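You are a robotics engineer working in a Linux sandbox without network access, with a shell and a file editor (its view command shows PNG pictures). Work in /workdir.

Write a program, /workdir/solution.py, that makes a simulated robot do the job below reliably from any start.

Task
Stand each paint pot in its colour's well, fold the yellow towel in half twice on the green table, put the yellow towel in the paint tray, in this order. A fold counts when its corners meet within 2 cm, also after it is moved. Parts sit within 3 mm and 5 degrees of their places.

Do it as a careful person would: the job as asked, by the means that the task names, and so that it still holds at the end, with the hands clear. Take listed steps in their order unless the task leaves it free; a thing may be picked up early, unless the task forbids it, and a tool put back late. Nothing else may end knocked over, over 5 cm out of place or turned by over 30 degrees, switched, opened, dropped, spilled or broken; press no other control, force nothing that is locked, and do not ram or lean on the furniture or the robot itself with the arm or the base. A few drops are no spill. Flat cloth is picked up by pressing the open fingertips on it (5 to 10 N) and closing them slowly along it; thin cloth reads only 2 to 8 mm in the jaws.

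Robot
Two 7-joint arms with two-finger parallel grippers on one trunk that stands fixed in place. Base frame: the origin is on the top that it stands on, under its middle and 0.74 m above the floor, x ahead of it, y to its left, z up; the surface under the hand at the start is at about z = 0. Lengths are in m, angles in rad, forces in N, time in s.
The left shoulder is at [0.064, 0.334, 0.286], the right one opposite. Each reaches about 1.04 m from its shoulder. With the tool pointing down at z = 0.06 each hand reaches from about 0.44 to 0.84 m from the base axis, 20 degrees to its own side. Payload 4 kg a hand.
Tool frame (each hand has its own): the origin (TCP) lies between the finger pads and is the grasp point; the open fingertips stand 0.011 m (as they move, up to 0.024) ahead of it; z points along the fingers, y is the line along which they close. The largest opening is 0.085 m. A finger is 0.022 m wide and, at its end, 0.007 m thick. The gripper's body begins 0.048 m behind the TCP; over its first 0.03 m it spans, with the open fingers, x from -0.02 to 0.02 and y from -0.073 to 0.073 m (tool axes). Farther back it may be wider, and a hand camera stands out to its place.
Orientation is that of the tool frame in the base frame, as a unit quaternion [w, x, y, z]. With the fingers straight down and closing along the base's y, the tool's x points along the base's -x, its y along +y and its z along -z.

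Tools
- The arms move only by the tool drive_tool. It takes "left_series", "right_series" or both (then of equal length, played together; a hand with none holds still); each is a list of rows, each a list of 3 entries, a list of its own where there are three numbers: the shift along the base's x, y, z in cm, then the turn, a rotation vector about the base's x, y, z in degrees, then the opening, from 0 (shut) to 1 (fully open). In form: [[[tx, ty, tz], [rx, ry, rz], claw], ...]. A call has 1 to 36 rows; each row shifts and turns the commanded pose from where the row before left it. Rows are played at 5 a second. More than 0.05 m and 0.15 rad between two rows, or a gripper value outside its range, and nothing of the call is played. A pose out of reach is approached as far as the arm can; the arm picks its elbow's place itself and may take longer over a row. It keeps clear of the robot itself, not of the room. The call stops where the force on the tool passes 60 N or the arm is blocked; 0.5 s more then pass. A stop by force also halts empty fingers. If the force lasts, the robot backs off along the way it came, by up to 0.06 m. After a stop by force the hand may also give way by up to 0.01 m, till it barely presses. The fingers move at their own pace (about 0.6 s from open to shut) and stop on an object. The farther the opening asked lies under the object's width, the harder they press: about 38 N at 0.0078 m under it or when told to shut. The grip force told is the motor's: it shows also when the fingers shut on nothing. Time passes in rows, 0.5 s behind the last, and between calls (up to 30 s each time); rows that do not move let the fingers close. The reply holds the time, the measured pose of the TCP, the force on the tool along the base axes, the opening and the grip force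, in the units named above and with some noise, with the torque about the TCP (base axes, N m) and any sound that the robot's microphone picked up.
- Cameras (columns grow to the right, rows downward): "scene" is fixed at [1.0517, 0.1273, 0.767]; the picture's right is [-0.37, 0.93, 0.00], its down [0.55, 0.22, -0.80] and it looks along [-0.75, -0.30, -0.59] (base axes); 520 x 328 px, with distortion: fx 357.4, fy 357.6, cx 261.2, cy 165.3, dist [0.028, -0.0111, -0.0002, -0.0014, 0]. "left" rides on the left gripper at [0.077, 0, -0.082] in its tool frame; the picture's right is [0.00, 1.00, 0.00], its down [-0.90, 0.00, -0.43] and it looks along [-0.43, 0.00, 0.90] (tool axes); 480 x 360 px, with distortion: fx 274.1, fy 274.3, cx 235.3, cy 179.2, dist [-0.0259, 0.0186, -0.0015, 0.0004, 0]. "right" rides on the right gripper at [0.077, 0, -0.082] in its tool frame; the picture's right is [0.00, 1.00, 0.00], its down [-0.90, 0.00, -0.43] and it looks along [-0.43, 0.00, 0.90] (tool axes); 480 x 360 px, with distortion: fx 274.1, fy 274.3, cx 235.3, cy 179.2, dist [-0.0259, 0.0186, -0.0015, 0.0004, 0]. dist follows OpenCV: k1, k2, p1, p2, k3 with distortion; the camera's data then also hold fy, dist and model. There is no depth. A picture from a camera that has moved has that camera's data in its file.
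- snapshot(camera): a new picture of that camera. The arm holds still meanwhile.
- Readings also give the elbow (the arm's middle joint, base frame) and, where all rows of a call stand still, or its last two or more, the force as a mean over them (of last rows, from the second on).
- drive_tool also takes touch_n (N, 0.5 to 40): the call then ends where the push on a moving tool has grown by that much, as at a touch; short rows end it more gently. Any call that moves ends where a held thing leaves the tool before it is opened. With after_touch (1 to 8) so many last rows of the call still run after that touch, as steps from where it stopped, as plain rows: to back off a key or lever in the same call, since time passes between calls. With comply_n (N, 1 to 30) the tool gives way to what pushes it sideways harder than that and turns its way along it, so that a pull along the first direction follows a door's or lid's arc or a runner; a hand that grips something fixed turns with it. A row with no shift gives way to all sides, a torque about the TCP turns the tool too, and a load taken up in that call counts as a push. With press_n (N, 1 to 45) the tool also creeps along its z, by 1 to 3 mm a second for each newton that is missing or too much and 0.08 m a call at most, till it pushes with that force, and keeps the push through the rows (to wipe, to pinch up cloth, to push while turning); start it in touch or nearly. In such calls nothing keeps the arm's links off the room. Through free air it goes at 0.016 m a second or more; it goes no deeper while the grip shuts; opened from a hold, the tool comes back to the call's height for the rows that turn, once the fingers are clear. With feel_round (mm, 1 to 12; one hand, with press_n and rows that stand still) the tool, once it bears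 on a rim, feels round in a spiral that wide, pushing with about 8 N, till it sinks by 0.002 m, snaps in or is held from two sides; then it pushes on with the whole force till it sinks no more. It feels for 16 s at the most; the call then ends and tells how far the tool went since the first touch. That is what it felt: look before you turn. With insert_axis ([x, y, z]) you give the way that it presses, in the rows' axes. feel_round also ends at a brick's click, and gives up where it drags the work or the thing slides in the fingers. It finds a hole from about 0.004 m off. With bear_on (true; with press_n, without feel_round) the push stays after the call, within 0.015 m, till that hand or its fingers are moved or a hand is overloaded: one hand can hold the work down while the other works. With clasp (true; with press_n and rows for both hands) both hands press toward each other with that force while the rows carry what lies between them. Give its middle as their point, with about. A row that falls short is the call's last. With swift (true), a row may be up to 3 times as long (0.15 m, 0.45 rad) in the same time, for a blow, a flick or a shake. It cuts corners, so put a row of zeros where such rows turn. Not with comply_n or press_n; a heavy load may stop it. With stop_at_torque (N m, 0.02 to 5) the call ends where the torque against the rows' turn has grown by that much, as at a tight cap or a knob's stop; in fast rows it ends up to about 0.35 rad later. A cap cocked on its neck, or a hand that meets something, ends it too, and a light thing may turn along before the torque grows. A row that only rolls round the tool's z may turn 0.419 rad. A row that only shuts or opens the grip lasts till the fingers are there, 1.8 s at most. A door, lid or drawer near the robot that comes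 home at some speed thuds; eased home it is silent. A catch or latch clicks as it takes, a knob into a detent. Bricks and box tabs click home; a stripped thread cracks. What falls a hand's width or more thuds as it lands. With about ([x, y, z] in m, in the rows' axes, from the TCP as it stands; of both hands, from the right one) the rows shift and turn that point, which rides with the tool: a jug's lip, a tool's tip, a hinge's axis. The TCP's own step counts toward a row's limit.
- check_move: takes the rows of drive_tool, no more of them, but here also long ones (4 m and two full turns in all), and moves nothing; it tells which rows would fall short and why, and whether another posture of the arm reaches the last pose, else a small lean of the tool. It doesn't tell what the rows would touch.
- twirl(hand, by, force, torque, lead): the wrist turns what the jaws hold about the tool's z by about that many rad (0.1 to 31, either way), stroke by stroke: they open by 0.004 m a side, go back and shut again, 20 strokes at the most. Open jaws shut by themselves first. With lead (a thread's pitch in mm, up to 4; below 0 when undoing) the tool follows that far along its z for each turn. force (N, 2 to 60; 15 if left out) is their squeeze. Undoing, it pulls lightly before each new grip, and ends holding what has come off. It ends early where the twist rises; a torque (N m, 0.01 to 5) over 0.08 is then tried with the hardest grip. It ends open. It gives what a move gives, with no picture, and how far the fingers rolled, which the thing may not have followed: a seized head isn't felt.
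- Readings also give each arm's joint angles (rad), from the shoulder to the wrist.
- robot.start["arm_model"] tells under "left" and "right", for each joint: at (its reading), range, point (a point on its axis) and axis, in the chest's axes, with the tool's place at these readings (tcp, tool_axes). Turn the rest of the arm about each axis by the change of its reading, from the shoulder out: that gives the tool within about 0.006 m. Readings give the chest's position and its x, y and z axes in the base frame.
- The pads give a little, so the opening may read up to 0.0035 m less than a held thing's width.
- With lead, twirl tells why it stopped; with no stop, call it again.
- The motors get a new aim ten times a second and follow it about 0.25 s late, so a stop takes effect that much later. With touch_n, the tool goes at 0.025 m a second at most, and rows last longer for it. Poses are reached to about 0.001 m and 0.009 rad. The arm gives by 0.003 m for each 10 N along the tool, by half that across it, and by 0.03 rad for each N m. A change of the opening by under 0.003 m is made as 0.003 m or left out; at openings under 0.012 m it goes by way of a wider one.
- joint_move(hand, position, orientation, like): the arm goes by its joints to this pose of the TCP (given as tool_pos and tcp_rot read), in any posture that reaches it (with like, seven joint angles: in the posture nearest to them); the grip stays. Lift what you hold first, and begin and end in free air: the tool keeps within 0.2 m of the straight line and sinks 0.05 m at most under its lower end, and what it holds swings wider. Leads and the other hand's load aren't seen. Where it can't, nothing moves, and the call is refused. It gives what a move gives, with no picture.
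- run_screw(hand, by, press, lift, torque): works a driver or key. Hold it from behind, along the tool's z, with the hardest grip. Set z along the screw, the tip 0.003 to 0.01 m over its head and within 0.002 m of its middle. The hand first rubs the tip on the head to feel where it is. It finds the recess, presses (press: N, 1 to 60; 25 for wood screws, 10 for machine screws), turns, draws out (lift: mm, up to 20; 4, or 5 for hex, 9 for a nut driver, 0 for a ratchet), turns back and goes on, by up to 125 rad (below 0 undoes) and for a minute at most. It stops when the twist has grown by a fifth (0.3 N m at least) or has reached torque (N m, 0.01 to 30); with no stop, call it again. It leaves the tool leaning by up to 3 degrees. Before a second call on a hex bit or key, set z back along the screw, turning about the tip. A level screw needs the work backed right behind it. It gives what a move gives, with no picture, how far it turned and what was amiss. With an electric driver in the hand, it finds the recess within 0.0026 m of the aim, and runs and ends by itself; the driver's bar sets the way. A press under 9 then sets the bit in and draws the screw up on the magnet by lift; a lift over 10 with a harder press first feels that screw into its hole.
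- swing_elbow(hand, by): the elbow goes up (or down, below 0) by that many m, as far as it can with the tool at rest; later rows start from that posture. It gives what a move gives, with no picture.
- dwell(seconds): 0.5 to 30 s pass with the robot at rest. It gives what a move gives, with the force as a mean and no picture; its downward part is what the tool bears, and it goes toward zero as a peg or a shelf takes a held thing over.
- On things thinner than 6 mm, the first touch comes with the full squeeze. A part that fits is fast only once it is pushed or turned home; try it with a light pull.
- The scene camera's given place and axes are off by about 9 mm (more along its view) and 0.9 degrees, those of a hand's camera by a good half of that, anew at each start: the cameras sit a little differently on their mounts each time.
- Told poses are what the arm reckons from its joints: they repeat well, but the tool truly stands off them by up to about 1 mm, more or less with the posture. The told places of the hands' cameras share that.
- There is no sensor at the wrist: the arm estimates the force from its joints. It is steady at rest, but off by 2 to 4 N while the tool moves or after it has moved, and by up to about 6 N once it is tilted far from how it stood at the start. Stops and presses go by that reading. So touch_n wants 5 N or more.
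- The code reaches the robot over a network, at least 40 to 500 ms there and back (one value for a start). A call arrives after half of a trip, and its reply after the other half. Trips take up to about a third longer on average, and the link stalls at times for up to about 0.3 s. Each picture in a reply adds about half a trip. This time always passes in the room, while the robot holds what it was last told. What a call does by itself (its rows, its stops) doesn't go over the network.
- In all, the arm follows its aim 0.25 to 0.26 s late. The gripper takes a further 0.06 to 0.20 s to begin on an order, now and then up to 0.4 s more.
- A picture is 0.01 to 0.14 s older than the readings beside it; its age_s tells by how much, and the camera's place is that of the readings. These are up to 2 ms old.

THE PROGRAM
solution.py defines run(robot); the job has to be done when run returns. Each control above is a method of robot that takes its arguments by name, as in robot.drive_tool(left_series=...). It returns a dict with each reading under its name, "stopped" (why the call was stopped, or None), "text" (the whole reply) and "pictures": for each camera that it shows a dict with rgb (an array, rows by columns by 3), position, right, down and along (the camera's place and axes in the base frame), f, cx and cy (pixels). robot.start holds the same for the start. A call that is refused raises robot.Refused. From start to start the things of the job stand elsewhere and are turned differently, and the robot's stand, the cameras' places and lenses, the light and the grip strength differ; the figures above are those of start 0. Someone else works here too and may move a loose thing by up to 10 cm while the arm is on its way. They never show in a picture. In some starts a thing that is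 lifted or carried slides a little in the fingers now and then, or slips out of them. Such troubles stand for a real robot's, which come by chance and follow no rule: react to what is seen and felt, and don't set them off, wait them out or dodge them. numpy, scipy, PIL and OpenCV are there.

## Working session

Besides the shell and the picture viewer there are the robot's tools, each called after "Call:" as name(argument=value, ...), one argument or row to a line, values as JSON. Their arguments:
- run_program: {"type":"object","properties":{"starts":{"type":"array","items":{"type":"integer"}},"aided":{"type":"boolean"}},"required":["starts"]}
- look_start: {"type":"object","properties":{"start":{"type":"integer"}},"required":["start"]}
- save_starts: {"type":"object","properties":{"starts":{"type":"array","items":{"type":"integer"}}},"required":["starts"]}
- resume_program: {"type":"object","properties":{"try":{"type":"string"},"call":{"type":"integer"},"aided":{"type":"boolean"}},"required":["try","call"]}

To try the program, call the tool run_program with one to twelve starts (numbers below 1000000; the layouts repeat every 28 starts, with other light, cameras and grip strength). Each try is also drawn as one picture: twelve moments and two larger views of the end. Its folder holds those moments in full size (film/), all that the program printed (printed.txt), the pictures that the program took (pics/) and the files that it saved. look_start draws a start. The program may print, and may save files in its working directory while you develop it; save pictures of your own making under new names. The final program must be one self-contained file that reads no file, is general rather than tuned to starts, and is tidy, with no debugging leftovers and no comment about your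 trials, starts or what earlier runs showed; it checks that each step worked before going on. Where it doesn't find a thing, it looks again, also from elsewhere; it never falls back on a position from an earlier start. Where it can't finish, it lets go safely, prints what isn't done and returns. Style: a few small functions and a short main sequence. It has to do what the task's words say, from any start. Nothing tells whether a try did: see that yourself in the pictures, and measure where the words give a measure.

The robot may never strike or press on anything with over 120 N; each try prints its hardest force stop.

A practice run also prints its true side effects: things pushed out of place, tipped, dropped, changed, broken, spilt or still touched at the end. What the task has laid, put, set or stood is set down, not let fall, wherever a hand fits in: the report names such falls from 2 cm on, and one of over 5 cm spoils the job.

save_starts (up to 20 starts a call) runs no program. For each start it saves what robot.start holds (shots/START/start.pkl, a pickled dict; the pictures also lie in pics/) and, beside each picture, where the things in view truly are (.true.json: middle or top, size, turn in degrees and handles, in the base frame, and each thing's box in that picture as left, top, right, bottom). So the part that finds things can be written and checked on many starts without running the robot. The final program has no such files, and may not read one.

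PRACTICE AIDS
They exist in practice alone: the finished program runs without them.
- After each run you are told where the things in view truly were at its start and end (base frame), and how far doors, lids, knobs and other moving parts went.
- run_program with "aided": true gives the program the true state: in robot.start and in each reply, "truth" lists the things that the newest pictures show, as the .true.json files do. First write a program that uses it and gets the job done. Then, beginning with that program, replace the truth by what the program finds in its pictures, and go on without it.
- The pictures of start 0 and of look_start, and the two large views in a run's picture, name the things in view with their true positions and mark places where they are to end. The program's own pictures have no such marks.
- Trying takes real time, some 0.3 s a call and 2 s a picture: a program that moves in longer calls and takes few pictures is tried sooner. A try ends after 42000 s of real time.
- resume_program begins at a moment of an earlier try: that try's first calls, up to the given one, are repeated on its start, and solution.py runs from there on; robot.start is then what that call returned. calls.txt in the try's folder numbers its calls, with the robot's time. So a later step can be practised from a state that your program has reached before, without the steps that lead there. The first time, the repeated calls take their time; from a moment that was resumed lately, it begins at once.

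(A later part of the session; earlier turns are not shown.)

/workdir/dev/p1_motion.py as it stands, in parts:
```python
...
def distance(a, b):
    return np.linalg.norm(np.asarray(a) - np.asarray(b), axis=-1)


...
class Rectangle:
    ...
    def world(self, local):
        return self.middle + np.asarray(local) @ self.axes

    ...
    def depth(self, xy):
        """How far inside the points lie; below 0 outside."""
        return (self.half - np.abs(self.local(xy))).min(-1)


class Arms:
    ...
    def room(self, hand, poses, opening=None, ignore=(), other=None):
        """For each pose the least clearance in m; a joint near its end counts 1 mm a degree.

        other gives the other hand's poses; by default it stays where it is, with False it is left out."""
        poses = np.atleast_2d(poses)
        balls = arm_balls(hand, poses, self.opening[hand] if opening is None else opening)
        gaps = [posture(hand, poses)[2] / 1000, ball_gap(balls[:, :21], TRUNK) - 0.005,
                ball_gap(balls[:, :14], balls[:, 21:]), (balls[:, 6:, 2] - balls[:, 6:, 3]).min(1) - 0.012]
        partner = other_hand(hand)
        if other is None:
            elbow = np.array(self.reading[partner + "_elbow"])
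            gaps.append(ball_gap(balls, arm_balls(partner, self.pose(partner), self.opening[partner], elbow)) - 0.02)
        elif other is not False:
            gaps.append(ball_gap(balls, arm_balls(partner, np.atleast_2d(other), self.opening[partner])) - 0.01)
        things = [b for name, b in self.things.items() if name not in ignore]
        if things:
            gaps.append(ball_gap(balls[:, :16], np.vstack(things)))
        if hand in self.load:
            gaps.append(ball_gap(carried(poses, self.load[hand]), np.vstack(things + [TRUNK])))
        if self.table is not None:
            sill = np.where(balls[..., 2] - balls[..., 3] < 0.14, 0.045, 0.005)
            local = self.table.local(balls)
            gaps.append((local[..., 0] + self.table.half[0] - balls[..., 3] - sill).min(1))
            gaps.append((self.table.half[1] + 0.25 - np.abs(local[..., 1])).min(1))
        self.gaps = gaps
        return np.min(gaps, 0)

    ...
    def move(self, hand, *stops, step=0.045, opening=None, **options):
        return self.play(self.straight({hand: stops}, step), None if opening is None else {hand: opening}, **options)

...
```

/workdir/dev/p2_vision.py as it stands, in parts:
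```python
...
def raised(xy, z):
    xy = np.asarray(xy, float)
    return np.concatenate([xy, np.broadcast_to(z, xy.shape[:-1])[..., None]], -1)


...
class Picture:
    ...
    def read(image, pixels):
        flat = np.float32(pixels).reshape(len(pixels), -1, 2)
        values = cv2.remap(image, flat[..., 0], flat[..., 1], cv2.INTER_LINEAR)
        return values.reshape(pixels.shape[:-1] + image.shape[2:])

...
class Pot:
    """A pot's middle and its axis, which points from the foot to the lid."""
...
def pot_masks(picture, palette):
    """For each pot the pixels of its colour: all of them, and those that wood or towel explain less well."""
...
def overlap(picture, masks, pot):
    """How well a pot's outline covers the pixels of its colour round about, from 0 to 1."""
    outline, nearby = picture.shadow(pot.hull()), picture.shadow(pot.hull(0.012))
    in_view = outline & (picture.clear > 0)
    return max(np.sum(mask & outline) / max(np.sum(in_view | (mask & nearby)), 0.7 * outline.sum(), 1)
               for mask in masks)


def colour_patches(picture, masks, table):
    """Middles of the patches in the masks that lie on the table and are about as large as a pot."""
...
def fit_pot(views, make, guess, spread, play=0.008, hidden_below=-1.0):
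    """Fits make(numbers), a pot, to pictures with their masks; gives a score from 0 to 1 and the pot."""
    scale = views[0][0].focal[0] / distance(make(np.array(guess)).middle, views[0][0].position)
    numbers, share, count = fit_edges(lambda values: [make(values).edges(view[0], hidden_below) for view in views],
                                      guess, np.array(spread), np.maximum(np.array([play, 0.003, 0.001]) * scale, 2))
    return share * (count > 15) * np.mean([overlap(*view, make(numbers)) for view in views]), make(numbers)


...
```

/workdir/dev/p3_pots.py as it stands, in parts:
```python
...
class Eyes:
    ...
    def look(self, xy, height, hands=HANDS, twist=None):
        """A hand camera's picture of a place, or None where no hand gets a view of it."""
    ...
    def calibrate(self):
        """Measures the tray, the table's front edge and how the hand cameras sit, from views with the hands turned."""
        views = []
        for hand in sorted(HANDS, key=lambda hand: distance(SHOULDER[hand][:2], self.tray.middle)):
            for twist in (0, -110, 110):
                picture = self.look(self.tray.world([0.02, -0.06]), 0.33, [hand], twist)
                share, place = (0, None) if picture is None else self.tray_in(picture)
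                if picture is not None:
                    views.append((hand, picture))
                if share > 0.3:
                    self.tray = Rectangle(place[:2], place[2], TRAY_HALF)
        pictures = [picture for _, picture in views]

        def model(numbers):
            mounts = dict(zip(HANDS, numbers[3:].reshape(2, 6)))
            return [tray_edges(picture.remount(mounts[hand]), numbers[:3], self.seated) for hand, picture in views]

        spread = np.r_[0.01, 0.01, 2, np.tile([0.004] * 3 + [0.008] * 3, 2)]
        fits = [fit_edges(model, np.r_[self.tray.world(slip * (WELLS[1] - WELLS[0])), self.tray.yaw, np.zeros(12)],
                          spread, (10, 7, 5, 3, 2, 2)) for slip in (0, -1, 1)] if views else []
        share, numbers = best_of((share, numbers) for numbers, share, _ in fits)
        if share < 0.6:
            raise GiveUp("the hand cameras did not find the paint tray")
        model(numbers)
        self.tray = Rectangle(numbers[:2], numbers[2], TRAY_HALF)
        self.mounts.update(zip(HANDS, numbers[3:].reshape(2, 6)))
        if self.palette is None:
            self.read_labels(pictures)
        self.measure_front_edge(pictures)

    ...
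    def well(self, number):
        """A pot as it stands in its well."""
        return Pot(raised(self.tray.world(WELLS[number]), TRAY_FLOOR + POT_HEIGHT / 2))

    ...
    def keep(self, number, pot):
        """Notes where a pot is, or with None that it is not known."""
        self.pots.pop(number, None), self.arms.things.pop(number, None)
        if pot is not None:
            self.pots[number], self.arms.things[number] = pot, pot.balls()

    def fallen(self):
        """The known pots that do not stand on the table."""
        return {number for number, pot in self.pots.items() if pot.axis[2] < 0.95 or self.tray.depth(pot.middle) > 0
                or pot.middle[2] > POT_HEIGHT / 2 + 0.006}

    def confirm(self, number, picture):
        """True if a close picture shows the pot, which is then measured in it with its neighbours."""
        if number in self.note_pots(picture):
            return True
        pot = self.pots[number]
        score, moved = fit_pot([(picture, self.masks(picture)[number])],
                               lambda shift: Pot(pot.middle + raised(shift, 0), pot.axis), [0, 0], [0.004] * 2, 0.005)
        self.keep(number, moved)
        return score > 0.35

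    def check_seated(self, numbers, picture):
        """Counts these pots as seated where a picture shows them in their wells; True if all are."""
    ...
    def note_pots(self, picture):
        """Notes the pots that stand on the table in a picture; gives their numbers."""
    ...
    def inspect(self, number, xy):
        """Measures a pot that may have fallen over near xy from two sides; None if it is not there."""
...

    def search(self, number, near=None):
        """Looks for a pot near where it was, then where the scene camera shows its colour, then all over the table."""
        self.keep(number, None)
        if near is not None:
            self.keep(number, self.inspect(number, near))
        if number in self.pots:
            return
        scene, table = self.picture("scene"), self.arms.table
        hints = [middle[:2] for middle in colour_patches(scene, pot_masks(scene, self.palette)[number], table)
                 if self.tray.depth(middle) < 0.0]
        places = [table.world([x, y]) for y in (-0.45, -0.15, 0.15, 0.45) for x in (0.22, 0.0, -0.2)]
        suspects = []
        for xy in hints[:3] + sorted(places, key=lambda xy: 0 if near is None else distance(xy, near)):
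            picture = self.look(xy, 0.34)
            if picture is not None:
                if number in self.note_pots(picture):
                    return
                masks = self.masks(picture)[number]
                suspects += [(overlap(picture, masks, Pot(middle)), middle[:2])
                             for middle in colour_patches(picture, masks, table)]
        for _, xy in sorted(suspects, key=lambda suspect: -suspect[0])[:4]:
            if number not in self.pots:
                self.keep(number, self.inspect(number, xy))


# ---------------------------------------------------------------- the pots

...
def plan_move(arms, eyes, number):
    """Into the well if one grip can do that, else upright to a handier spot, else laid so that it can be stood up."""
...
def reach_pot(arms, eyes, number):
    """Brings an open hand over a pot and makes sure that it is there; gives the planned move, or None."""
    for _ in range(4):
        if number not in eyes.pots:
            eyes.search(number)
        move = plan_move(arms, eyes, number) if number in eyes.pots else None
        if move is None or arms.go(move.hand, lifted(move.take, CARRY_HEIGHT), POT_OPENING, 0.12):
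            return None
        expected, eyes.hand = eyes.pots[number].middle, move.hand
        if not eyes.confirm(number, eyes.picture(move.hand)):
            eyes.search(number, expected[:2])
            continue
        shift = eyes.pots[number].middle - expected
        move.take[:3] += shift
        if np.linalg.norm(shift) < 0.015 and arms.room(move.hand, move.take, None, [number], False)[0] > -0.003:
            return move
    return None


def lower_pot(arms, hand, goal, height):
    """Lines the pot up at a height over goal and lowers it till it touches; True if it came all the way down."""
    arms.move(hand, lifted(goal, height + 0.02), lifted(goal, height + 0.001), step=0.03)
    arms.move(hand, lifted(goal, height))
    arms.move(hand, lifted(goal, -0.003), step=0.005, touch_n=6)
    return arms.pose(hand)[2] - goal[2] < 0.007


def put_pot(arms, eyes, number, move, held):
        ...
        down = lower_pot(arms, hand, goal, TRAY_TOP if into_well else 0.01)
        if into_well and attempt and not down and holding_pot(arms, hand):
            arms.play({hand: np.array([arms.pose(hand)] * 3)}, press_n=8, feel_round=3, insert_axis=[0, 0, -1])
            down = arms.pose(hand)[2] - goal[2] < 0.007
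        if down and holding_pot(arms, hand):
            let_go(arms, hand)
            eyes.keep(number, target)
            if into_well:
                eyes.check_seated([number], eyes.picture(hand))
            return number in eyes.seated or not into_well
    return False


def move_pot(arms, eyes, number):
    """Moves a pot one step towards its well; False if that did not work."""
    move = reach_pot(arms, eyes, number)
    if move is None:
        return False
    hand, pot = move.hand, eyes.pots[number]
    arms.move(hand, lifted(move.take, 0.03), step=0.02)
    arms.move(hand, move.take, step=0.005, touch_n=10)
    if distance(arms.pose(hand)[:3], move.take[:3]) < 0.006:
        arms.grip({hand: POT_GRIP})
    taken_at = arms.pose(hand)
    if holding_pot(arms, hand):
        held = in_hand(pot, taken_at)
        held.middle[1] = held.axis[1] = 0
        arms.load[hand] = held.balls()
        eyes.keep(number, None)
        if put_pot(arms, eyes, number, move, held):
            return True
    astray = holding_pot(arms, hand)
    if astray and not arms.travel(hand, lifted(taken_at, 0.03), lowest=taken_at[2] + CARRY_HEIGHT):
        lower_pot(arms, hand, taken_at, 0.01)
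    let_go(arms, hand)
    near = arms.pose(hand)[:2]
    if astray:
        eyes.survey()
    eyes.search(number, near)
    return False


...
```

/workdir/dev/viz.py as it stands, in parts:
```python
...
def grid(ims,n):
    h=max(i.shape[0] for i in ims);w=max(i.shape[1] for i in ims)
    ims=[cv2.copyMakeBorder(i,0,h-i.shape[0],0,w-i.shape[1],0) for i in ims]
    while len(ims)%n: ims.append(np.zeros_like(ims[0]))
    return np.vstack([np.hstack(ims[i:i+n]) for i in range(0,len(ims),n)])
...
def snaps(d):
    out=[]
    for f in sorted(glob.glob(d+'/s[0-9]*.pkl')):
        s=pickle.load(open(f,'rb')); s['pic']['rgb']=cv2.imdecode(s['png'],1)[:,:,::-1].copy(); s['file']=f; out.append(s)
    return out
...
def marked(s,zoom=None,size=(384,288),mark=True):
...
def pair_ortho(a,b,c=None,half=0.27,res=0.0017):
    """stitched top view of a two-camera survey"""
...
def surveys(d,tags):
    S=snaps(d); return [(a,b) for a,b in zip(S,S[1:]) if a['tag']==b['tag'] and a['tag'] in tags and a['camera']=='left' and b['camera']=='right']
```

View /workdir/viz/fing.png

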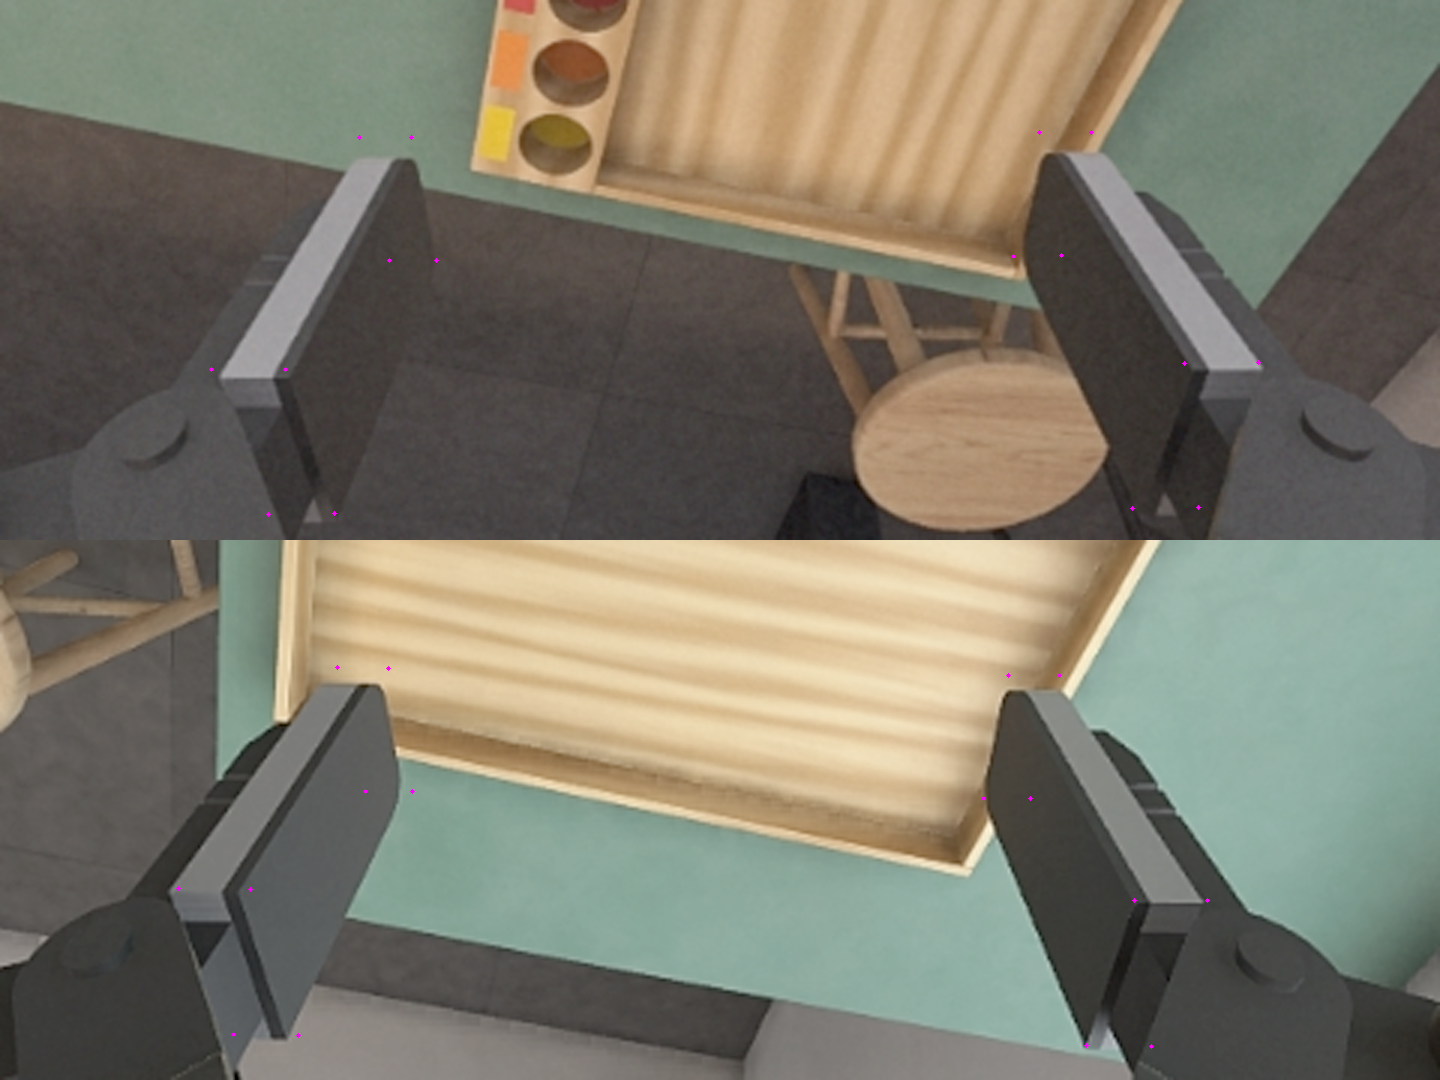

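```bash
cd /workdir; python3 - <<'E'
s=open('dev/p3_pots.py').read()
s=s.replace('''            for twist in (0, -110, 110):
                picture = self.look(self.tray.world([0.02, -0.06]), 0.33, [hand], twist)
''','''            for twist, along in ((0, 0.02), (-110, -0.04), (110, 0.09)):
                picture = self.look(self.tray.world([along, -0.06]), 0.33, [hand], twist)
''')
s=s.replace("np.tile([0.004] * 3 + [0.008] * 3, 2)]","np.tile([0.001, 0.001] + [0.0015] * 4, 2)]")
old=s[s.index("    def search(self, number, near=None):"):s.index("# ---------------------------------------------------------------- the pots")]
new='''    def found_in_well(self, number):
        picture = self.look(self.well(number).middle[:2], 0.24)
        return picture is not None and self.check_seated([number], picture)

    def search(self, number, near=None):
        """Looks for a pot near where it was, then where the scene camera shows its colour, then all over the table."""
        self.keep(number, None)
        if near is not None and not (self.tray.depth(near) > 0 and self.found_in_well(number)):
            self.keep(number, self.inspect(number, near))
        if number in self.pots:
            return
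        scene, table = self.picture("scene"), self.arms.table
        hints = [middle[:2] for middle in colour_patches(scene, pot_masks(scene, self.palette)[number], table)
                 if self.tray.depth(middle) < 0.0]
        places = [table.world([x, y]) for y in (-0.45, -0.15, 0.15, 0.45) for x in (0.22, 0.0, -0.2)]
        suspects = []
        for xy in hints[:3] + sorted(places, key=lambda xy: 0 if near is None else distance(xy, near)):
            picture = self.look(xy, 0.34)
            if picture is not None:
                if number in self.note_pots(picture):
                    return
                masks = self.masks(picture)[number]
                suspects += [(overlap(picture, masks, Pot(middle)), middle[:2])
                             for middle in colour_patches(picture, masks, table)]
        self.found_in_well(number)
        for _, xy in sorted(suspects, key=lambda suspect: -suspect[0])[:4]:
            if number not in self.pots:
                self.keep(number, self.inspect(number, xy))


'''
s=s.replace(old,new)
s=s.replace('''        move = plan_move(arms, eyes, number) if number in eyes.pots else None
''','''        move = plan_move(arms, eyes, number) if number in eyes.pots.keys() - eyes.seated else None
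''')
s=s.replace('''        expected, eyes.hand = eyes.pots[number].middle, move.hand
        if not eyes.confirm''','''        expected, eyes.hand = eyes.pots[number].middle, move.hand
        if number in eyes.fallen():
            return move
        if not eyes.confirm''')
s=s.replace('''        """True if a close picture shows the pot, which is then measured in it with its neighbours."""
        if number in self.note_pots(picture):
            return True
        pot = self.pots[number]
        score, moved = fit_pot([(picture, self.masks(picture)[number])],
                               lambda shift: Pot(pot.middle + raised(shift, 0), pot.axis), [0, 0], [0.004] * 2, 0.005)
        self.keep(number, moved)
''','''        """True if a close picture shows the standing pot, which is then measured in it with its neighbours."""
        if number in self.note_pots(picture):
            return True
        score, pot = fit_pot([(picture, self.masks(picture)[number])], upright, self.pots[number].middle[:2],
                             [0.004] * 2, 0.005)
        self.keep(number, pot)
''')
s=s.replace("step=0.005, touch_n=6)","step=0.005, touch_n=10)")
s=s.replace('''                eyes.check_seated([number], eyes.picture(hand))
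            return number in eyes.seated or not into_well
''','''                eyes.check_seated([number], eyes.picture(hand))
            elif number in eyes.fallen():
                eyes.search(number, target.middle[:2])
            return number in eyes.seated or not into_well
''')
open('dev/p3_pots.py','w').write(s)
s=open('dev/p1_motion.py').read().replace("        self.gaps = gaps\n",""); open('dev/p1_motion.py','w').write(s)
E
cat dev/common.py dev/common3.py dev/exp10.py
```

```text
SIDE={'left':1,'right':-1}
class Slip(Exception): pass
def snap(robot,c,tag=''):
    robot.tag=tag
    return robot.snapshot(camera=c)['pictures'][c]
def project(p,X):
    c=(X-p['position'])@np.array([p['right'],p['down'],p['along']]).T; n=c[...,:2]/np.maximum(c[...,2:],1e-3); r=(n**2).sum(-1,keepdims=True)
    return n*(1+p['dist'][0]*r+p['dist'][1]*r*r)*[p['f'],p['fy']]+[p['cx'],p['cy']]
def outline(pic,arms,tray):
    g=np.mgrid[-0.34:0.34:0.002,-0.59:0.59:0.002].transpose(1,2,0); xy=arms.table.world(g)
    uv=project(pic,np.concatenate([xy,np.full(xy.shape[:2]+(1,),0.004)],-1)).astype(np.float32)
    im=np.log(cv2.remap(pic['rgb'],uv[...,0],uv[...,1],cv2.INTER_LINEAR).astype(float)+8); seen=(uv[...,0]>0)&(uv[...,0]<479)&(uv[...,1]>0)&(uv[...,1]<300)
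    rg=im[...,0]-im[...,1]; gb=im[...,1]-im[...,2]; green=seen&(rg<-0.12); r0,b0=np.median(rg[green]),np.median(gb[green])
    ok=seen&(tray.depth(xy)<-0.012)&(rg-r0>0.2); yellow=ndimage.binary_opening(ok&(gb-b0>0.3),iterations=1)
    m=ok&ndimage.binary_dilation(yellow,iterations=8)&(yellow|(im[...,0]>np.median(im[...,0][green])))
    lab,n=ndimage.label(m)
    if n==0: raise GiveUp('no towel')
    m=ndimage.binary_fill_holes(lab==1+np.argmax(np.bincount(lab.ravel())[1:]))
    return xy[m]
def settle(robot,arms,hands=HANDS):
    for h in hands:
        plan=posture(h,arms.pose(h))[0]; el=np.array(arms.reading[h+'_elbow'])
        if distance(plan,el)>0.07:
            try: arms.reading.update(robot.swing_elbow(hand=h,by=float(max(plan[2]-el[2],0.01)))); log('swing',h,el,plan,arms.reading[h+'_elbow'],arms.reading['clock'],robot.last['text'][:150])
            except robot.Refused as e: log('swing refused',h,el,plan,str(e)[:200])
def view_pose(arms,hand,xy,height,yaws=range(0,360,15)):
    best=None
    for tilt in (12,0,-10):
      for yaw in yaws:
        R=tool_axes(pose_at([0,0],0,yaw,tilt)); cam=R@[0.077,0,-0.082]; look=R@np.array([-np.sin(np.radians(16)),0,np.cos(np.radians(16))])
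        c=np.r_[xy,0]-look*height/-look[2]
        pose=np.r_[c-cam,yaw,tilt,0]
        r=arms.room(hand,pose)[0]
        cost=abs(arms.unwound(hand,pose)[3]-arms.pose(hand)[3])/90+(12-tilt)/6
        if r>0.004 and (best is None or cost<best[0]): best=(cost,pose)
    return None if best is None else best[1]
def look(robot,arms,hand,xy,height,tag,yaws=(0,180,15,-15,165,195)):
    p=view_pose(arms,hand,xy,height,np.array(yaws)+arms.table.yaw)
    if p is None: p=view_pose(arms,hand,xy,height)
    if p is not None: log('look',arms.travel(hand,p,opening=1.0))
    pic=snap(robot,hand,tag); c=robot.show(tag)
    if c is None or c[:,2].min()<-0.5: raise GiveUp('lost')
    return c,pic
def tip_pose(xy,z,y,t,opening=0):
    return with_tips_at(pose_at(xy,z+0.011*abs(np.sin(np.radians(t))),y,t),opening)
def grasp_poses(arms,hand,xy,yaw,opening,free=0,other=False,tilts=(0,-10,10,-17,17,-24,24,-31,-38),camera=None):
    out=[]
    for dy in np.arange(-free,free+1,10):
        for y in (yaw+dy,yaw+dy+180):
            for t in tilts:
                pose=tip_pose(xy,0.001,y,t,opening)
                ps=[at_height(pose,z) for z in (pose[2],0.07,0.125)]
                r=arms.room(hand,np.array(ps),opening,other=other).min()
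                cost=abs(t)+abs(dy)*0.4+abs(wrap(y-arms.bearing(hand,pose)-180))*0.08
                if camera is not None and direction(y)@camera>0.1: cost+=30
                if r>0.004: out.append((cost,pose))
    return sorted(out,key=lambda a:a[0])
def pinch(robot,arms,hand,pose,opening,press=7,above=0.012):
    for attempt in range(3):
        stop=arms.travel(hand,at_height(pose,pose[2]+above),opening=opening,lowest=0.11); log('pinch',hand,pose,'op',opening,stop)
        if stop: raise Slip('no way')
        arms.move(hand,at_height(pose,pose[2]-0.016),step=0.01,touch_n=6)
        n=int(round(opening/0.11)); ops=np.r_[[opening]*4,np.linspace(opening,0,n+1)[1:],0]
        p=arms.pose(hand); path=np.array([p]*len(ops)); path[:,:3]-=(finger_length(ops)-finger_length(opening))[:,None]*tool_axes(p)[:,2]
        arms.play({hand:path},{hand:ops},press_n=press); g=arms.gap(hand); log('GAP',hand,round(opening,2),g); snap(robot,hand,'pinched')
        if g>0.0013: return g
        opening=min(opening+0.12,1); arms.grip({hand:opening}); arms.move(hand,at_height(arms.pose(hand),0.05))
    raise Slip('empty')
def release(arms,hands,mode,opening=0.45,sweep=(0,0)):
    if mode=='press':
        for h in hands:
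            p=arms.pose(h); arms.move(h,at_height(p,0.012),step=0.008,touch_n=6)
            ops=np.r_[0,0,0,np.linspace(0,opening,6)[1:]]; p=arms.pose(h); path=np.array([p]*len(ops)); path[:,:3]-=(finger_length(ops)-TIP)[:,None]*tool_axes(p)[:,2]
            arms.play({h:path},{h:ops},press_n=5)
    else: arms.grip({h:opening for h in hands})
    d=np.r_[sweep,0,0,0,0]
    arms.play(arms.straight({h:[arms.pose(h)+d+[0,0,0.002,0,0,0],at_height(arms.pose(h)+d,0.13)] for h in hands},0.03))
def both(arms,stops,step=0.04,**kw):
    paths=arms.straight(stops,step); r=arms.pair_room(paths)
    if r<0:
        for h,p in paths.items(): k=int(np.argmin(arms.room(h,p,other=paths.get(other_hand(h))))); log('TIGHT',h,k,len(p),p[k].round(2),np.round([np.broadcast_to(g,len(p))[k] for g in arms.gaps],3))
    if r<-0.02: raise Slip('tight')
    stop=arms.play(paths,**kw)
    if stop and ('touch_n' not in kw or 'held' in stop): raise Slip(stop)
    return stop
def clear_pots(robot,arms,tray,edge):
    h='right'; P={n:b[0,:2] for n,b in arms.things.items()}
    for name in [n for n,p in P.items() if edge.local(p)[0]>-0.345 and abs(edge.local(p)[1])<0.29]:
        xy=P[name]; spots=[edge.world([u,v]) for v in(-0.36,-0.41) for u in(-0.05,-0.11,-0.17,-0.23,-0.29)]
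        spot=max(spots,key=lambda s:min(0.075,min(distance(s,p) for p in P.values()))+min(0,arms.room(h,pose_at(s,0.05,180),ignore=list(P))[0]))
        for k in range(2):
            G=[pose_at(xy,0.05,y,t) for t in(0,-10,-20,-30) for y in range(0,360,15)]; r=arms.room(h,np.array(G),0.62,ignore=[name])
            g=G[np.argmax(np.minimum(r,0.006)-[abs(g[4])*1e-5+abs(g[3]-180)*1e-6 for g in G])]
            arms.travel(h,at_height(g,0.085),opening=0.62,lowest=0.1); snap(robot,'scene'); t=robot.thing(name)
            if t is None or distance(t['centre'][:2],xy)<0.005: break
            xy=np.array(t['centre'][:2])
        arms.move(h,g,step=0.02); arms.grip({h:0.3}); del arms.things[name]; P[name]=spot
        arms.travel(h,pose_at(spot,0.0505,180,g[4]),lowest=0.12); arms.grip({h:0.6}); arms.move(h,at_height(arms.pose(h),0.11))
    arms.things={}
def run(robot):
    try: run1(Spy(robot))
    except GiveUp as e: log('GIVEUP',e); print(e)
    except Slip as e: log('SLIP',e); print(e)

def planar(hand,pose):
    elbow,wrist,_=posture(hand,pose); s=SIDE[hand]; z=tool_axes(pose)[:,2]; b=Arms.bearing(hand,pose)
    up,fore=unit(elbow-SHOULDER[hand]),unit(wrist-elbow)
    return [float(v) for v in (-s*np.radians(b),np.arcsin(up[:2]@direction(b)),0,np.arccos(up@fore),0,np.arccos(fore@z),-s*np.radians(wrap(pose[3]-b-180)))]
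def untwist(robot,arms,hands=HANDS):
    for h in hands:
        q=arms.reading[h+'_joint angles']
        if abs(q[2])>0.45:
            try:
                arms.reading.update(robot.joint_move(hand=h,position=arms.reading[h+'_tool_pos'],orientation=arms.reading[h+'_tcp_rot'],like=planar(h,arms.pose(h))))
                log('UNTWIST',h,np.round(q,2),np.round(arms.reading[h+'_joint angles'],2),arms.reading['clock'])
            except robot.Refused as e: log('UNTWIST refused',str(e)[:200])
def edge_pose(edge,hand,u,v,z,lean,tilt,opening=0.0,turn=0):
    """fingertips' middle at (u,v,z), closing across the table's edge, wrist leaning outward"""
    yaw=edge.yaw+(270 if hand=='left' else 90)+turn
    axes=Rotation.from_rotvec(np.r_[edge.axes[1],0]*lean,degrees=True).as_matrix()@tool_axes(pose_at([0,0],0,yaw,tilt))
    return with_tips_at(np.r_[edge.world([u,v]),z,tool_angles(axes,yaw)],opening)
def best_lean(arms,edge,hand,u,v,z,lean,tilt=0,free=True):
    opts=sorted([(l,t) for l in (range(-42,43,6) if free else [0]) for t in range(-40,41,4)],key=lambda a:np.hypot(*a))
    P=np.array([edge_pose(edge,hand,u,v,z,lean+l,tilt+t) for l,t in opts])
    k=int(np.argmax(np.minimum(arms.room(hand,P,other=False),0.006))); return lean+opts[k][0],tilt+opts[k][1]
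def spot(arms,edge,hand,u,v,z,lean=0,tilt=0):
    return edge_pose(edge,hand,u,v,z,*best_lean(arms,edge,hand,u,v,z,lean,tilt))
def go_both(arms,goals,opening=None,lowest=0.12):
    if len(goals)==1: arms.rest(other_hand(list(goals)[0]))
    paths={h:arms.route(h,g,lowest) for h,g in goals.items()}
    if all(p is not None for p in paths.values()):
        n=max(len(p) for p in paths.values()); paths={h:np.vstack([p]+[p[-1:]]*(n-len(p))) for h,p in paths.items()}
        if arms.pair_room(paths)>0 and not arms.play(paths,None if opening is None else {h:opening for h in goals}): return
    for k in range(2):
        left=[h for h in goals if arms.travel(h,goals[h],opening,lowest)]
        if not left: return
    raise Slip('no way')
def mask_of(pic,xy,edge,tray):
    uv=project(pic,np.concatenate([xy,np.full(xy.shape[:2]+(1,),0.003)],-1)).astype(np.float32)
    im=np.log(cv2.remap(pic['rgb'],uv[...,0],uv[...,1],cv2.INTER_LINEAR).astype(float)+8); seen=(uv[...,0]>0)&(uv[...,0]<479)&(uv[...,1]>0)&(uv[...,1]<300)
    rg=im[...,0]-im[...,1]; gb=im[...,1]-im[...,2]; green=seen&(rg<-0.12); r0,b0=np.median(rg[green]),np.median(gb[green])
    ok=seen&(tray.depth(xy)<-0.012)&(rg-r0>0.2); yellow=ndimage.binary_opening(ok&(gb-b0>0.3),iterations=1)
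    return ok&ndimage.binary_dilation(yellow,iterations=8)&(yellow|(im[...,0]>np.median(im[...,0][green])))
def survey(robot,arms,edge,tray,tag):
    go_both(arms,{h:spot(arms,edge,h,-0.11,SIDE[h]*0.185,0.27,10) for h in HANDS},1.0); untwist(robot,arms)
    g=np.mgrid[-0.45:0.07:0.002,-0.35:0.35:0.002].transpose(1,2,0); xy=edge.world(g); m=np.zeros(g.shape[:2],bool); c=None
    for h in HANDS:
        m|=mask_of(snap(robot,h,tag),xy,edge,tray)&(SIDE[h]*g[...,1]>-0.02)
        if robot.thing('yellow towel'): c=robot.show(tag)
    lab,n=ndimage.label(m)
    if n==0 or c is None or c[:,2].min()<-0.5: raise GiveUp('lost')
    return np.c_[edge.local(c),c[:,2]],g[ndimage.binary_fill_holes(lab==1+np.argmax(np.bincount(lab.ravel())[1:]))]
def press_poses(arms,edge,strokes,z):
    """strokes: hand -> rows of (u,v,turn)"""
    options={}
    for h,S in strokes.items():
        options[h]=[]; S=np.array(S,float); S=np.vstack([S[:1]]+[arms.line(a,b,int(distance(a[:2],b[:2])/0.09)+1) for a,b in zip(S,S[1:])]) if len(strokes)==1 else np.vstack([S[:1]]+[arms.line(a,b,3 if len(S)<5 else 1) for a,b in zip(S,S[1:])])
        for yaw in range(0,360,30):
            P=np.array([arms.unwound(h,arms.leaning(h,np.r_[edge.world(s[:2]),z],yaw+s[2])) for s in S])
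            if np.abs(np.diff(P[:,3])).max()>90: continue
            if arms.room(h,P,other=False).min()>0: options[h].append((abs(P[0,3]-arms.pose(h)[3])/90+np.abs(P[:,4:]).mean()/5,P))
    if len(strokes)==1:
        if not options[h]: return None
        return {h:min(options[h],key=lambda a:a[0])[1]}
    best=None
    for ca,A in options['left']:
        for cb,B in options['right']:
            r=min(arms.room('left',A,other=B).min(),0.02)
            if r>0 and (best is None or ca+cb-r*50<best[0]): best=(ca+cb-r*50,A,B)
    return None if best is None else dict(left=best[1],right=best[2])
def slide(robot,arms,edge,strokes,opening=0.15,press=7,step=0.025):
    z=0.005+finger_length(opening)-TIP; P=press_poses(arms,edge,strokes,z)
    if P is None: raise Slip('no stroke')
    go_both(arms,{h:at_height(p[0],0.11) for h,p in P.items()},opening)
    both(arms,{h:[p[0]] for h,p in P.items()},0.025)
    arms.play({h:np.array([arms.pose(h)]*3) for h in P},press_n=press)
    paths=arms.straight({h:[p+[0,0,arms.pose(h)[2]-P[h][0,2],0,0,0] for p in P[h][1:]] for h in P},step)
    log('DRAG',{h:np.round(s,3).tolist() for h,s in strokes.items()},arms.play(paths,press_n=press))
    for k in range(2):
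        if not arms.play(arms.straight({h:[at_height(arms.pose(h),0.09)] for h in P})): break
def scoop(robot,arms,edge,at,lean,thick=0.001,wide=0.8,splay=0):
    """at: hand -> (v, overhang)"""
    s,c=np.sin(np.radians(lean)),np.cos(np.radians(lean)); rows={}; ops=np.r_[np.linspace(wide,0,9),0,0]; above={}; down={}; off=0.006+thick
    for h,(v,over) in at.items():
        tilt=best_lean(arms,edge,h,0.02,v,0.06,lean,-splay,free=False)[1]; z=thick+0.004+0.011*abs(np.sin(np.radians(tilt)))*c
        pose=lambda outer,o,lift=0:edge_pose(edge,h,outer-o*FULL_GAP/2*c,v,z+lift-o*FULL_GAP/2*s,lean,tilt,o)
        rows[h]=np.array([pose(off+0.005*o/wide,o) for o in ops]); above[h]=pose(over+0.008,wide,0.06); down[h]=pose(over+0.008,wide)
        log('SCOOP',h,'lean',lean,'tilt',tilt,'over',round(over,4))
    go_both(arms,above,wide,0.1); both(arms,{h:[p] for h,p in down.items()},0.025)
    for h in at: snap(robot,h,'before scoop')
    arms.play(arms.straight({h:[r[0]] for h,r in rows.items()},0.012))
    arms.play({h:np.array([arms.unwound(h,p) for p in r]) for h,r in rows.items()},{h:ops for h in rows})
    for h in at: log('GAP',h,arms.gap(h),arms.reading[h+'_force']); snap(robot,h,'scooped')
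    return {h:over-off for h,(v,over) in at.items()}

ORDER=[1,9,15,27,24,3,5,10,14,22,25,8]
V=ORDER.index(START%28) if START%28 in ORDER else 0
def run1(robot):
    arms=Arms(robot); tray=true_world(arms,robot.truth)
    B=tray.middle[1]>0.45; edge=Rectangle(tray.world([0.205,-0.47 if B else -0.39]),tray.yaw,[0,0]); one='left' if tray.middle[1]>0.25 else 'right'
    clear_pots(robot,arms,tray,edge)
    see=lambda tag:survey(robot,arms,edge,tray,tag)
    def far_pair(c): return dict(zip(HANDS,sorted(np.argsort(c[:,0]-c[:,2])[2:],key=lambda k:-c[k,1])))
    def inset(pts,d,by=0.027):
        p=pts[np.argmax(pts@d)]; return np.r_[p+by*unit(pts[distance(pts,p)<0.05].mean(0)-p),0]
    def flat(q): return np.r_[np.hypot(q[0],q[2]) if q[0]>0 else q[0],q[1]]
    def diagonal(pts,s):
        strokes={}
        for h in HANDS:
            corner=np.array([-SIDE[h]*s*0.125,SIDE[h]*0.178]); strokes[h]=[inset(pts,unit(corner)),np.r_[corner+[-0.165,0],0]]
        slide(robot,arms,edge,strokes)
    def hang(pts):
        P={h:inset(pts,[-0.7,SIDE[h]*0.7]) for h in HANDS}; half=min(distance(*P.values())/2+0.008,0.182)
        slide(robot,arms,edge,{h:[P[h],[-0.024,SIDE[h]*half,0],[-0.29,SIDE[h]*half,0]] for h in HANDS})
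    def clean(c,pts):
        f=far_pair(c); d=distance(*[flat(c[k]) for k in f.values()]); e=[distance(c[k,:2],pts[np.argmax(pts@[0.7,SIDE[h]*0.7])]) for h,k in f.items()]
        log('CLEAN',d,e); return sum(f.values())%4==1 and max(e)<0.035,d
    def to_edge(c,over):
        f=far_pair(c); strokes={}
        for h,k in f.items():
            along=unit((c[f[other_hand(h)]]-c[k])[:2]); inward=left_of(along)*-SIDE[h]; p=flat(c[k])+0.025*along+0.075*inward
            strokes[h]=[np.r_[p,0],[over-0.05,SIDE[h]*0.176,0],[over-0.075,SIDE[h]*0.176,0]]
        slide(robot,arms,edge,strokes)
    over,lean=[0.024,0.032][V%2],[25,36][V//2%2]
    c,pts=see('heap'); diagonal(pts,1); c,pts=see('diagonal')
    for k in range(2):
        hang(pts); c,pts=see('hung')
        if clean(c,pts)[0]:
            to_edge(c,over); c,pts=see('placed'); ok,d=clean(c,pts)
            if ok and d>0.385: break
        if k==0: diagonal(pts,-1); c,pts=see('diagonal')
    else: raise GiveUp('not flat')
    def errors(c): return [(c[3-k]-c[k]).round(3).tolist() for k in (0,1)]
    def fold(length,depth,targets,splay=0):
        vs={h:edge.local(arms.tips(h))[1] for h in depth}; span=length-np.mean(list(depth.values()))
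        def go(*way,step=0.04): return both(arms,{h:[spot(arms,edge,h,u,vs[h],z,l,-splay) for u,z,l in way] for h in depth},step)
        go((0.0,0.05,lean/2),(-0.03,span*0.7,0),(0.0,span+0.01,0),(0.035,span,0)); snap(robot,'scene','hang'); robot.show('hang')
        if length<0.35: go((0.035,span-0.06,0),(-0.12,0.1,0),(-0.28,0.03,0),(-0.15,0.125,0),(-0.1,0.08,0))
        else: go((0.035,span-0.06,0),(-0.12,0.26,0),(-0.245,0.19,0),(-0.19,0.165,0),(-0.11,0.09,0))
        for h in depth: snap(robot,h,'folding')
        c=robot.show('folding'); c=np.c_[edge.local(c),c[:,2]]; T=targets(c); log('TARGETS',T,depth)
        both(arms,{h:[spot(arms,edge,h,T[h][0]-depth[h]-0.003,T[h][1],0.008+0.011*np.sin(np.radians(splay)),0,-splay)] for h in depth},0.02)
        for h in depth: snap(robot,h,'fold held')
        robot.show('fold held'); arms.grip({h:0.8 for h in depth}); both(arms,{h:[at_height(arms.pose(h),0.12)] for h in depth})
    f=far_pair(c); depth=scoop(robot,arms,edge,{h:(c[k,1]-SIDE[h]*0.015,flat(c[k])[0]) for h,k in f.items()},lean)
    fold(0.3,depth,lambda c:{h:flat(c[3-k])-[0,SIDE[h]*0.015] for h,k in f.items()})
    c,pts=see('fold1'); log('FOLD1',over,lean,errors(c))
    ends={h:(flat(c[k])+flat(c[3-k]))/2 for h,k in f.items()}; along=unit(ends['left']-ends['right']); mid=(ends['left']+ends['right'])/2+0.075*left_of(along)
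    v0=0.0 if B else 0.105; done=False
    for hands in ([HANDS,[one]] if V%3 else [[one]]):
        for s in (1,-1):
            turn=wrap(90+s*90-heading(along)); T=np.linspace(0,1,7); goal=np.array([over-0.2,v0])
            strokes={h:[np.r_[mid+(goal-mid)*t**2+SIDE[h]*0.11*(len(hands)-1)*direction(heading(along)+turn*t),turn*t] for t in T] for h in hands}
            if not done and press_poses(arms,edge,strokes,0.003) is not None:
                slide(robot,arms,edge,strokes,0.5 if len(hands)==2 else 1.0); done=True; log('TURN',hands,s); front=f['right' if s==1 else 'left']; side=-s*-1
    if not done: raise GiveUp('no turn')
    c,pts=see('turned'); log('TURNED',errors(c)); S=(flat(c[front])+flat(c[3-front]))/2; side=np.sign(S[1]-pts[:,1].mean()); two=V//4==1
    at={h:(S[1]-side*0.075+SIDE[h]*0.058,S[0]) for h in HANDS} if two else {one:(S[1]-side*0.075,S[0])}
    depth=scoop(robot,arms,edge,at,lean,0.002,splay=12*two); rear=f['left']+f['right']-front
    fold(0.4,depth,lambda c:{h:(flat(c[rear])+flat(c[3-rear]))/2+[0,at[h][0]-S[1]] for h in at},12*two)
    def spread(c): return round(max(distance(a,b) for a in c for b in c),4)
    c,pts=see('fold2'); log('FOLD2',two,spread(c),(c-c.mean(0)).round(3).tolist()); S=np.mean([flat(q) for q in c],0); mid=S+[-0.09,-side*0.075]
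    slide(robot,arms,edge,{one:[np.r_[mid,0],np.r_[over+0.002-0.09,mid[1],0]]},0.8); c,pts=see('slid'); log('SLID',spread(c)); S=np.mean([flat(q) for q in c],0)
    arms.rest(other_hand(one)); v=S[1]-side*[0.075,0.045][V%2]; scoop(robot,arms,edge,{one:(v,S[0])},lean,0.004)
    both(arms,{one:[spot(arms,edge,one,u,v,z,l) for u,z,l in((0,0.05,lean/2),(-0.04,0.17,0),(-0.08,0.27,0))]}); snap(robot,'scene','carry'); robot.show('carry')
    vt=edge.local(tray.world([0,0.025]))[1]+(v-S[1]+side*0.075)
    both(arms,{one:[spot(arms,edge,one,u,vv,z) for u,vv,z in((-0.08,vt,0.27),(-0.07,vt,0.2),(-0.12,vt,0.165),(-0.25,vt,0.05),(-0.285,vt,0.016))]},0.035)
    snap(robot,one,'tray held'); arms.grip({one:0.8}); both(arms,{one:[at_height(arms.pose(one),0.2)]}); snap(robot,one,'tray'); snap(robot,'scene','tray'); c=robot.show('tray'); log('TRAY',spread(c),(c-c.mean(0)).round(3).tolist())
```

```bash
cd /workdir; cat > /tmp/v.py <<'E'
import sys; sys.path.insert(0,'/workdir/dev')
from viz import *
ims=[]
for st in (1,9,15,24):
    P=surveys(f'runs/015_start{st}',('heap','diagonal','hung','placed','fold1','turned','fold2'))
    row=[pair_ortho(a,b,half=0.27,res=0.0023) for a,b in P][:8]
    ims+=row+[np.zeros_like(row[0])]*(8-len(row))
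cv2.imwrite('/workdir/viz/a.png',grid(ims,8))
E
python3 /tmp/v.py
```

```text
(no output)
```

View /workdir/viz/a.png

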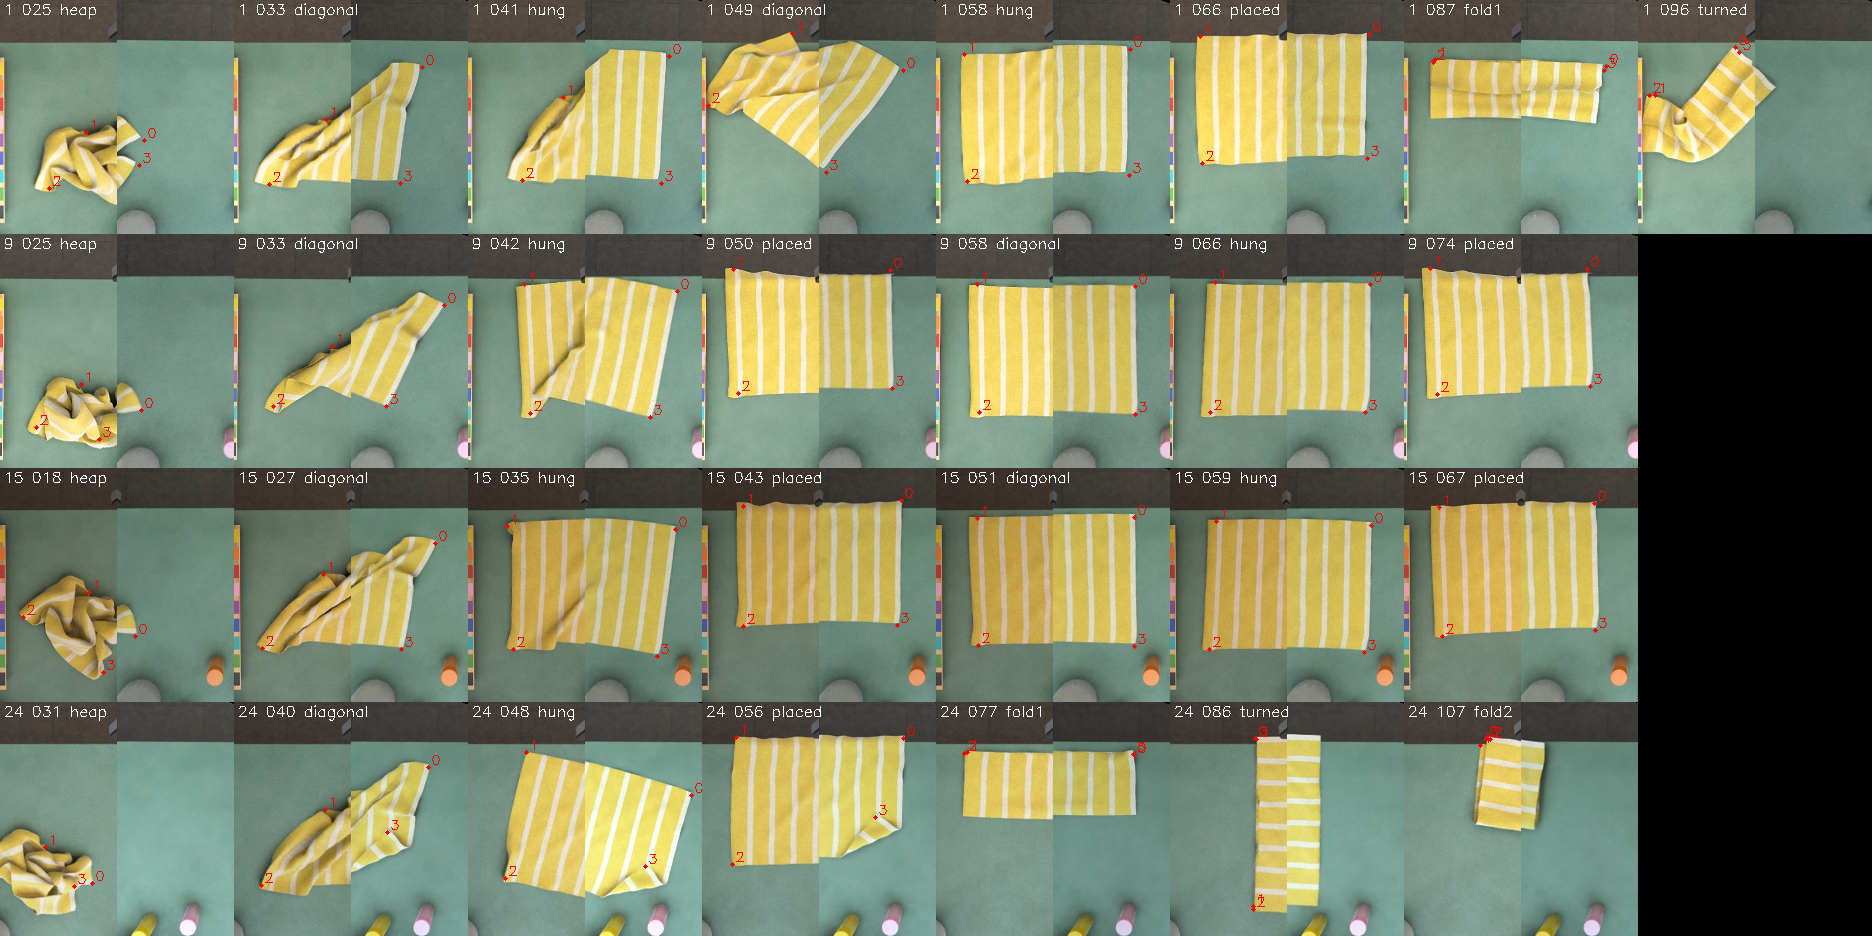

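```bash
cd /workdir; cat > /tmp/v.py <<'E'
import sys; sys.path.insert(0,'/workdir/dev')
from viz import *
ims=[]
for st in (24,1,3):
    S=[s for s in snaps(f'runs/015_start{st}') if s['tag'] in('before scoop','scooped','folding','fold held') and s['camera']=='right'][:4]
    ims+=[marked(s,size=(480,360)) for s in S]
cv2.imwrite('/workdir/viz/a.png',grid(ims,4))
E
python3 /tmp/v.py
```

```text
(no output)
```

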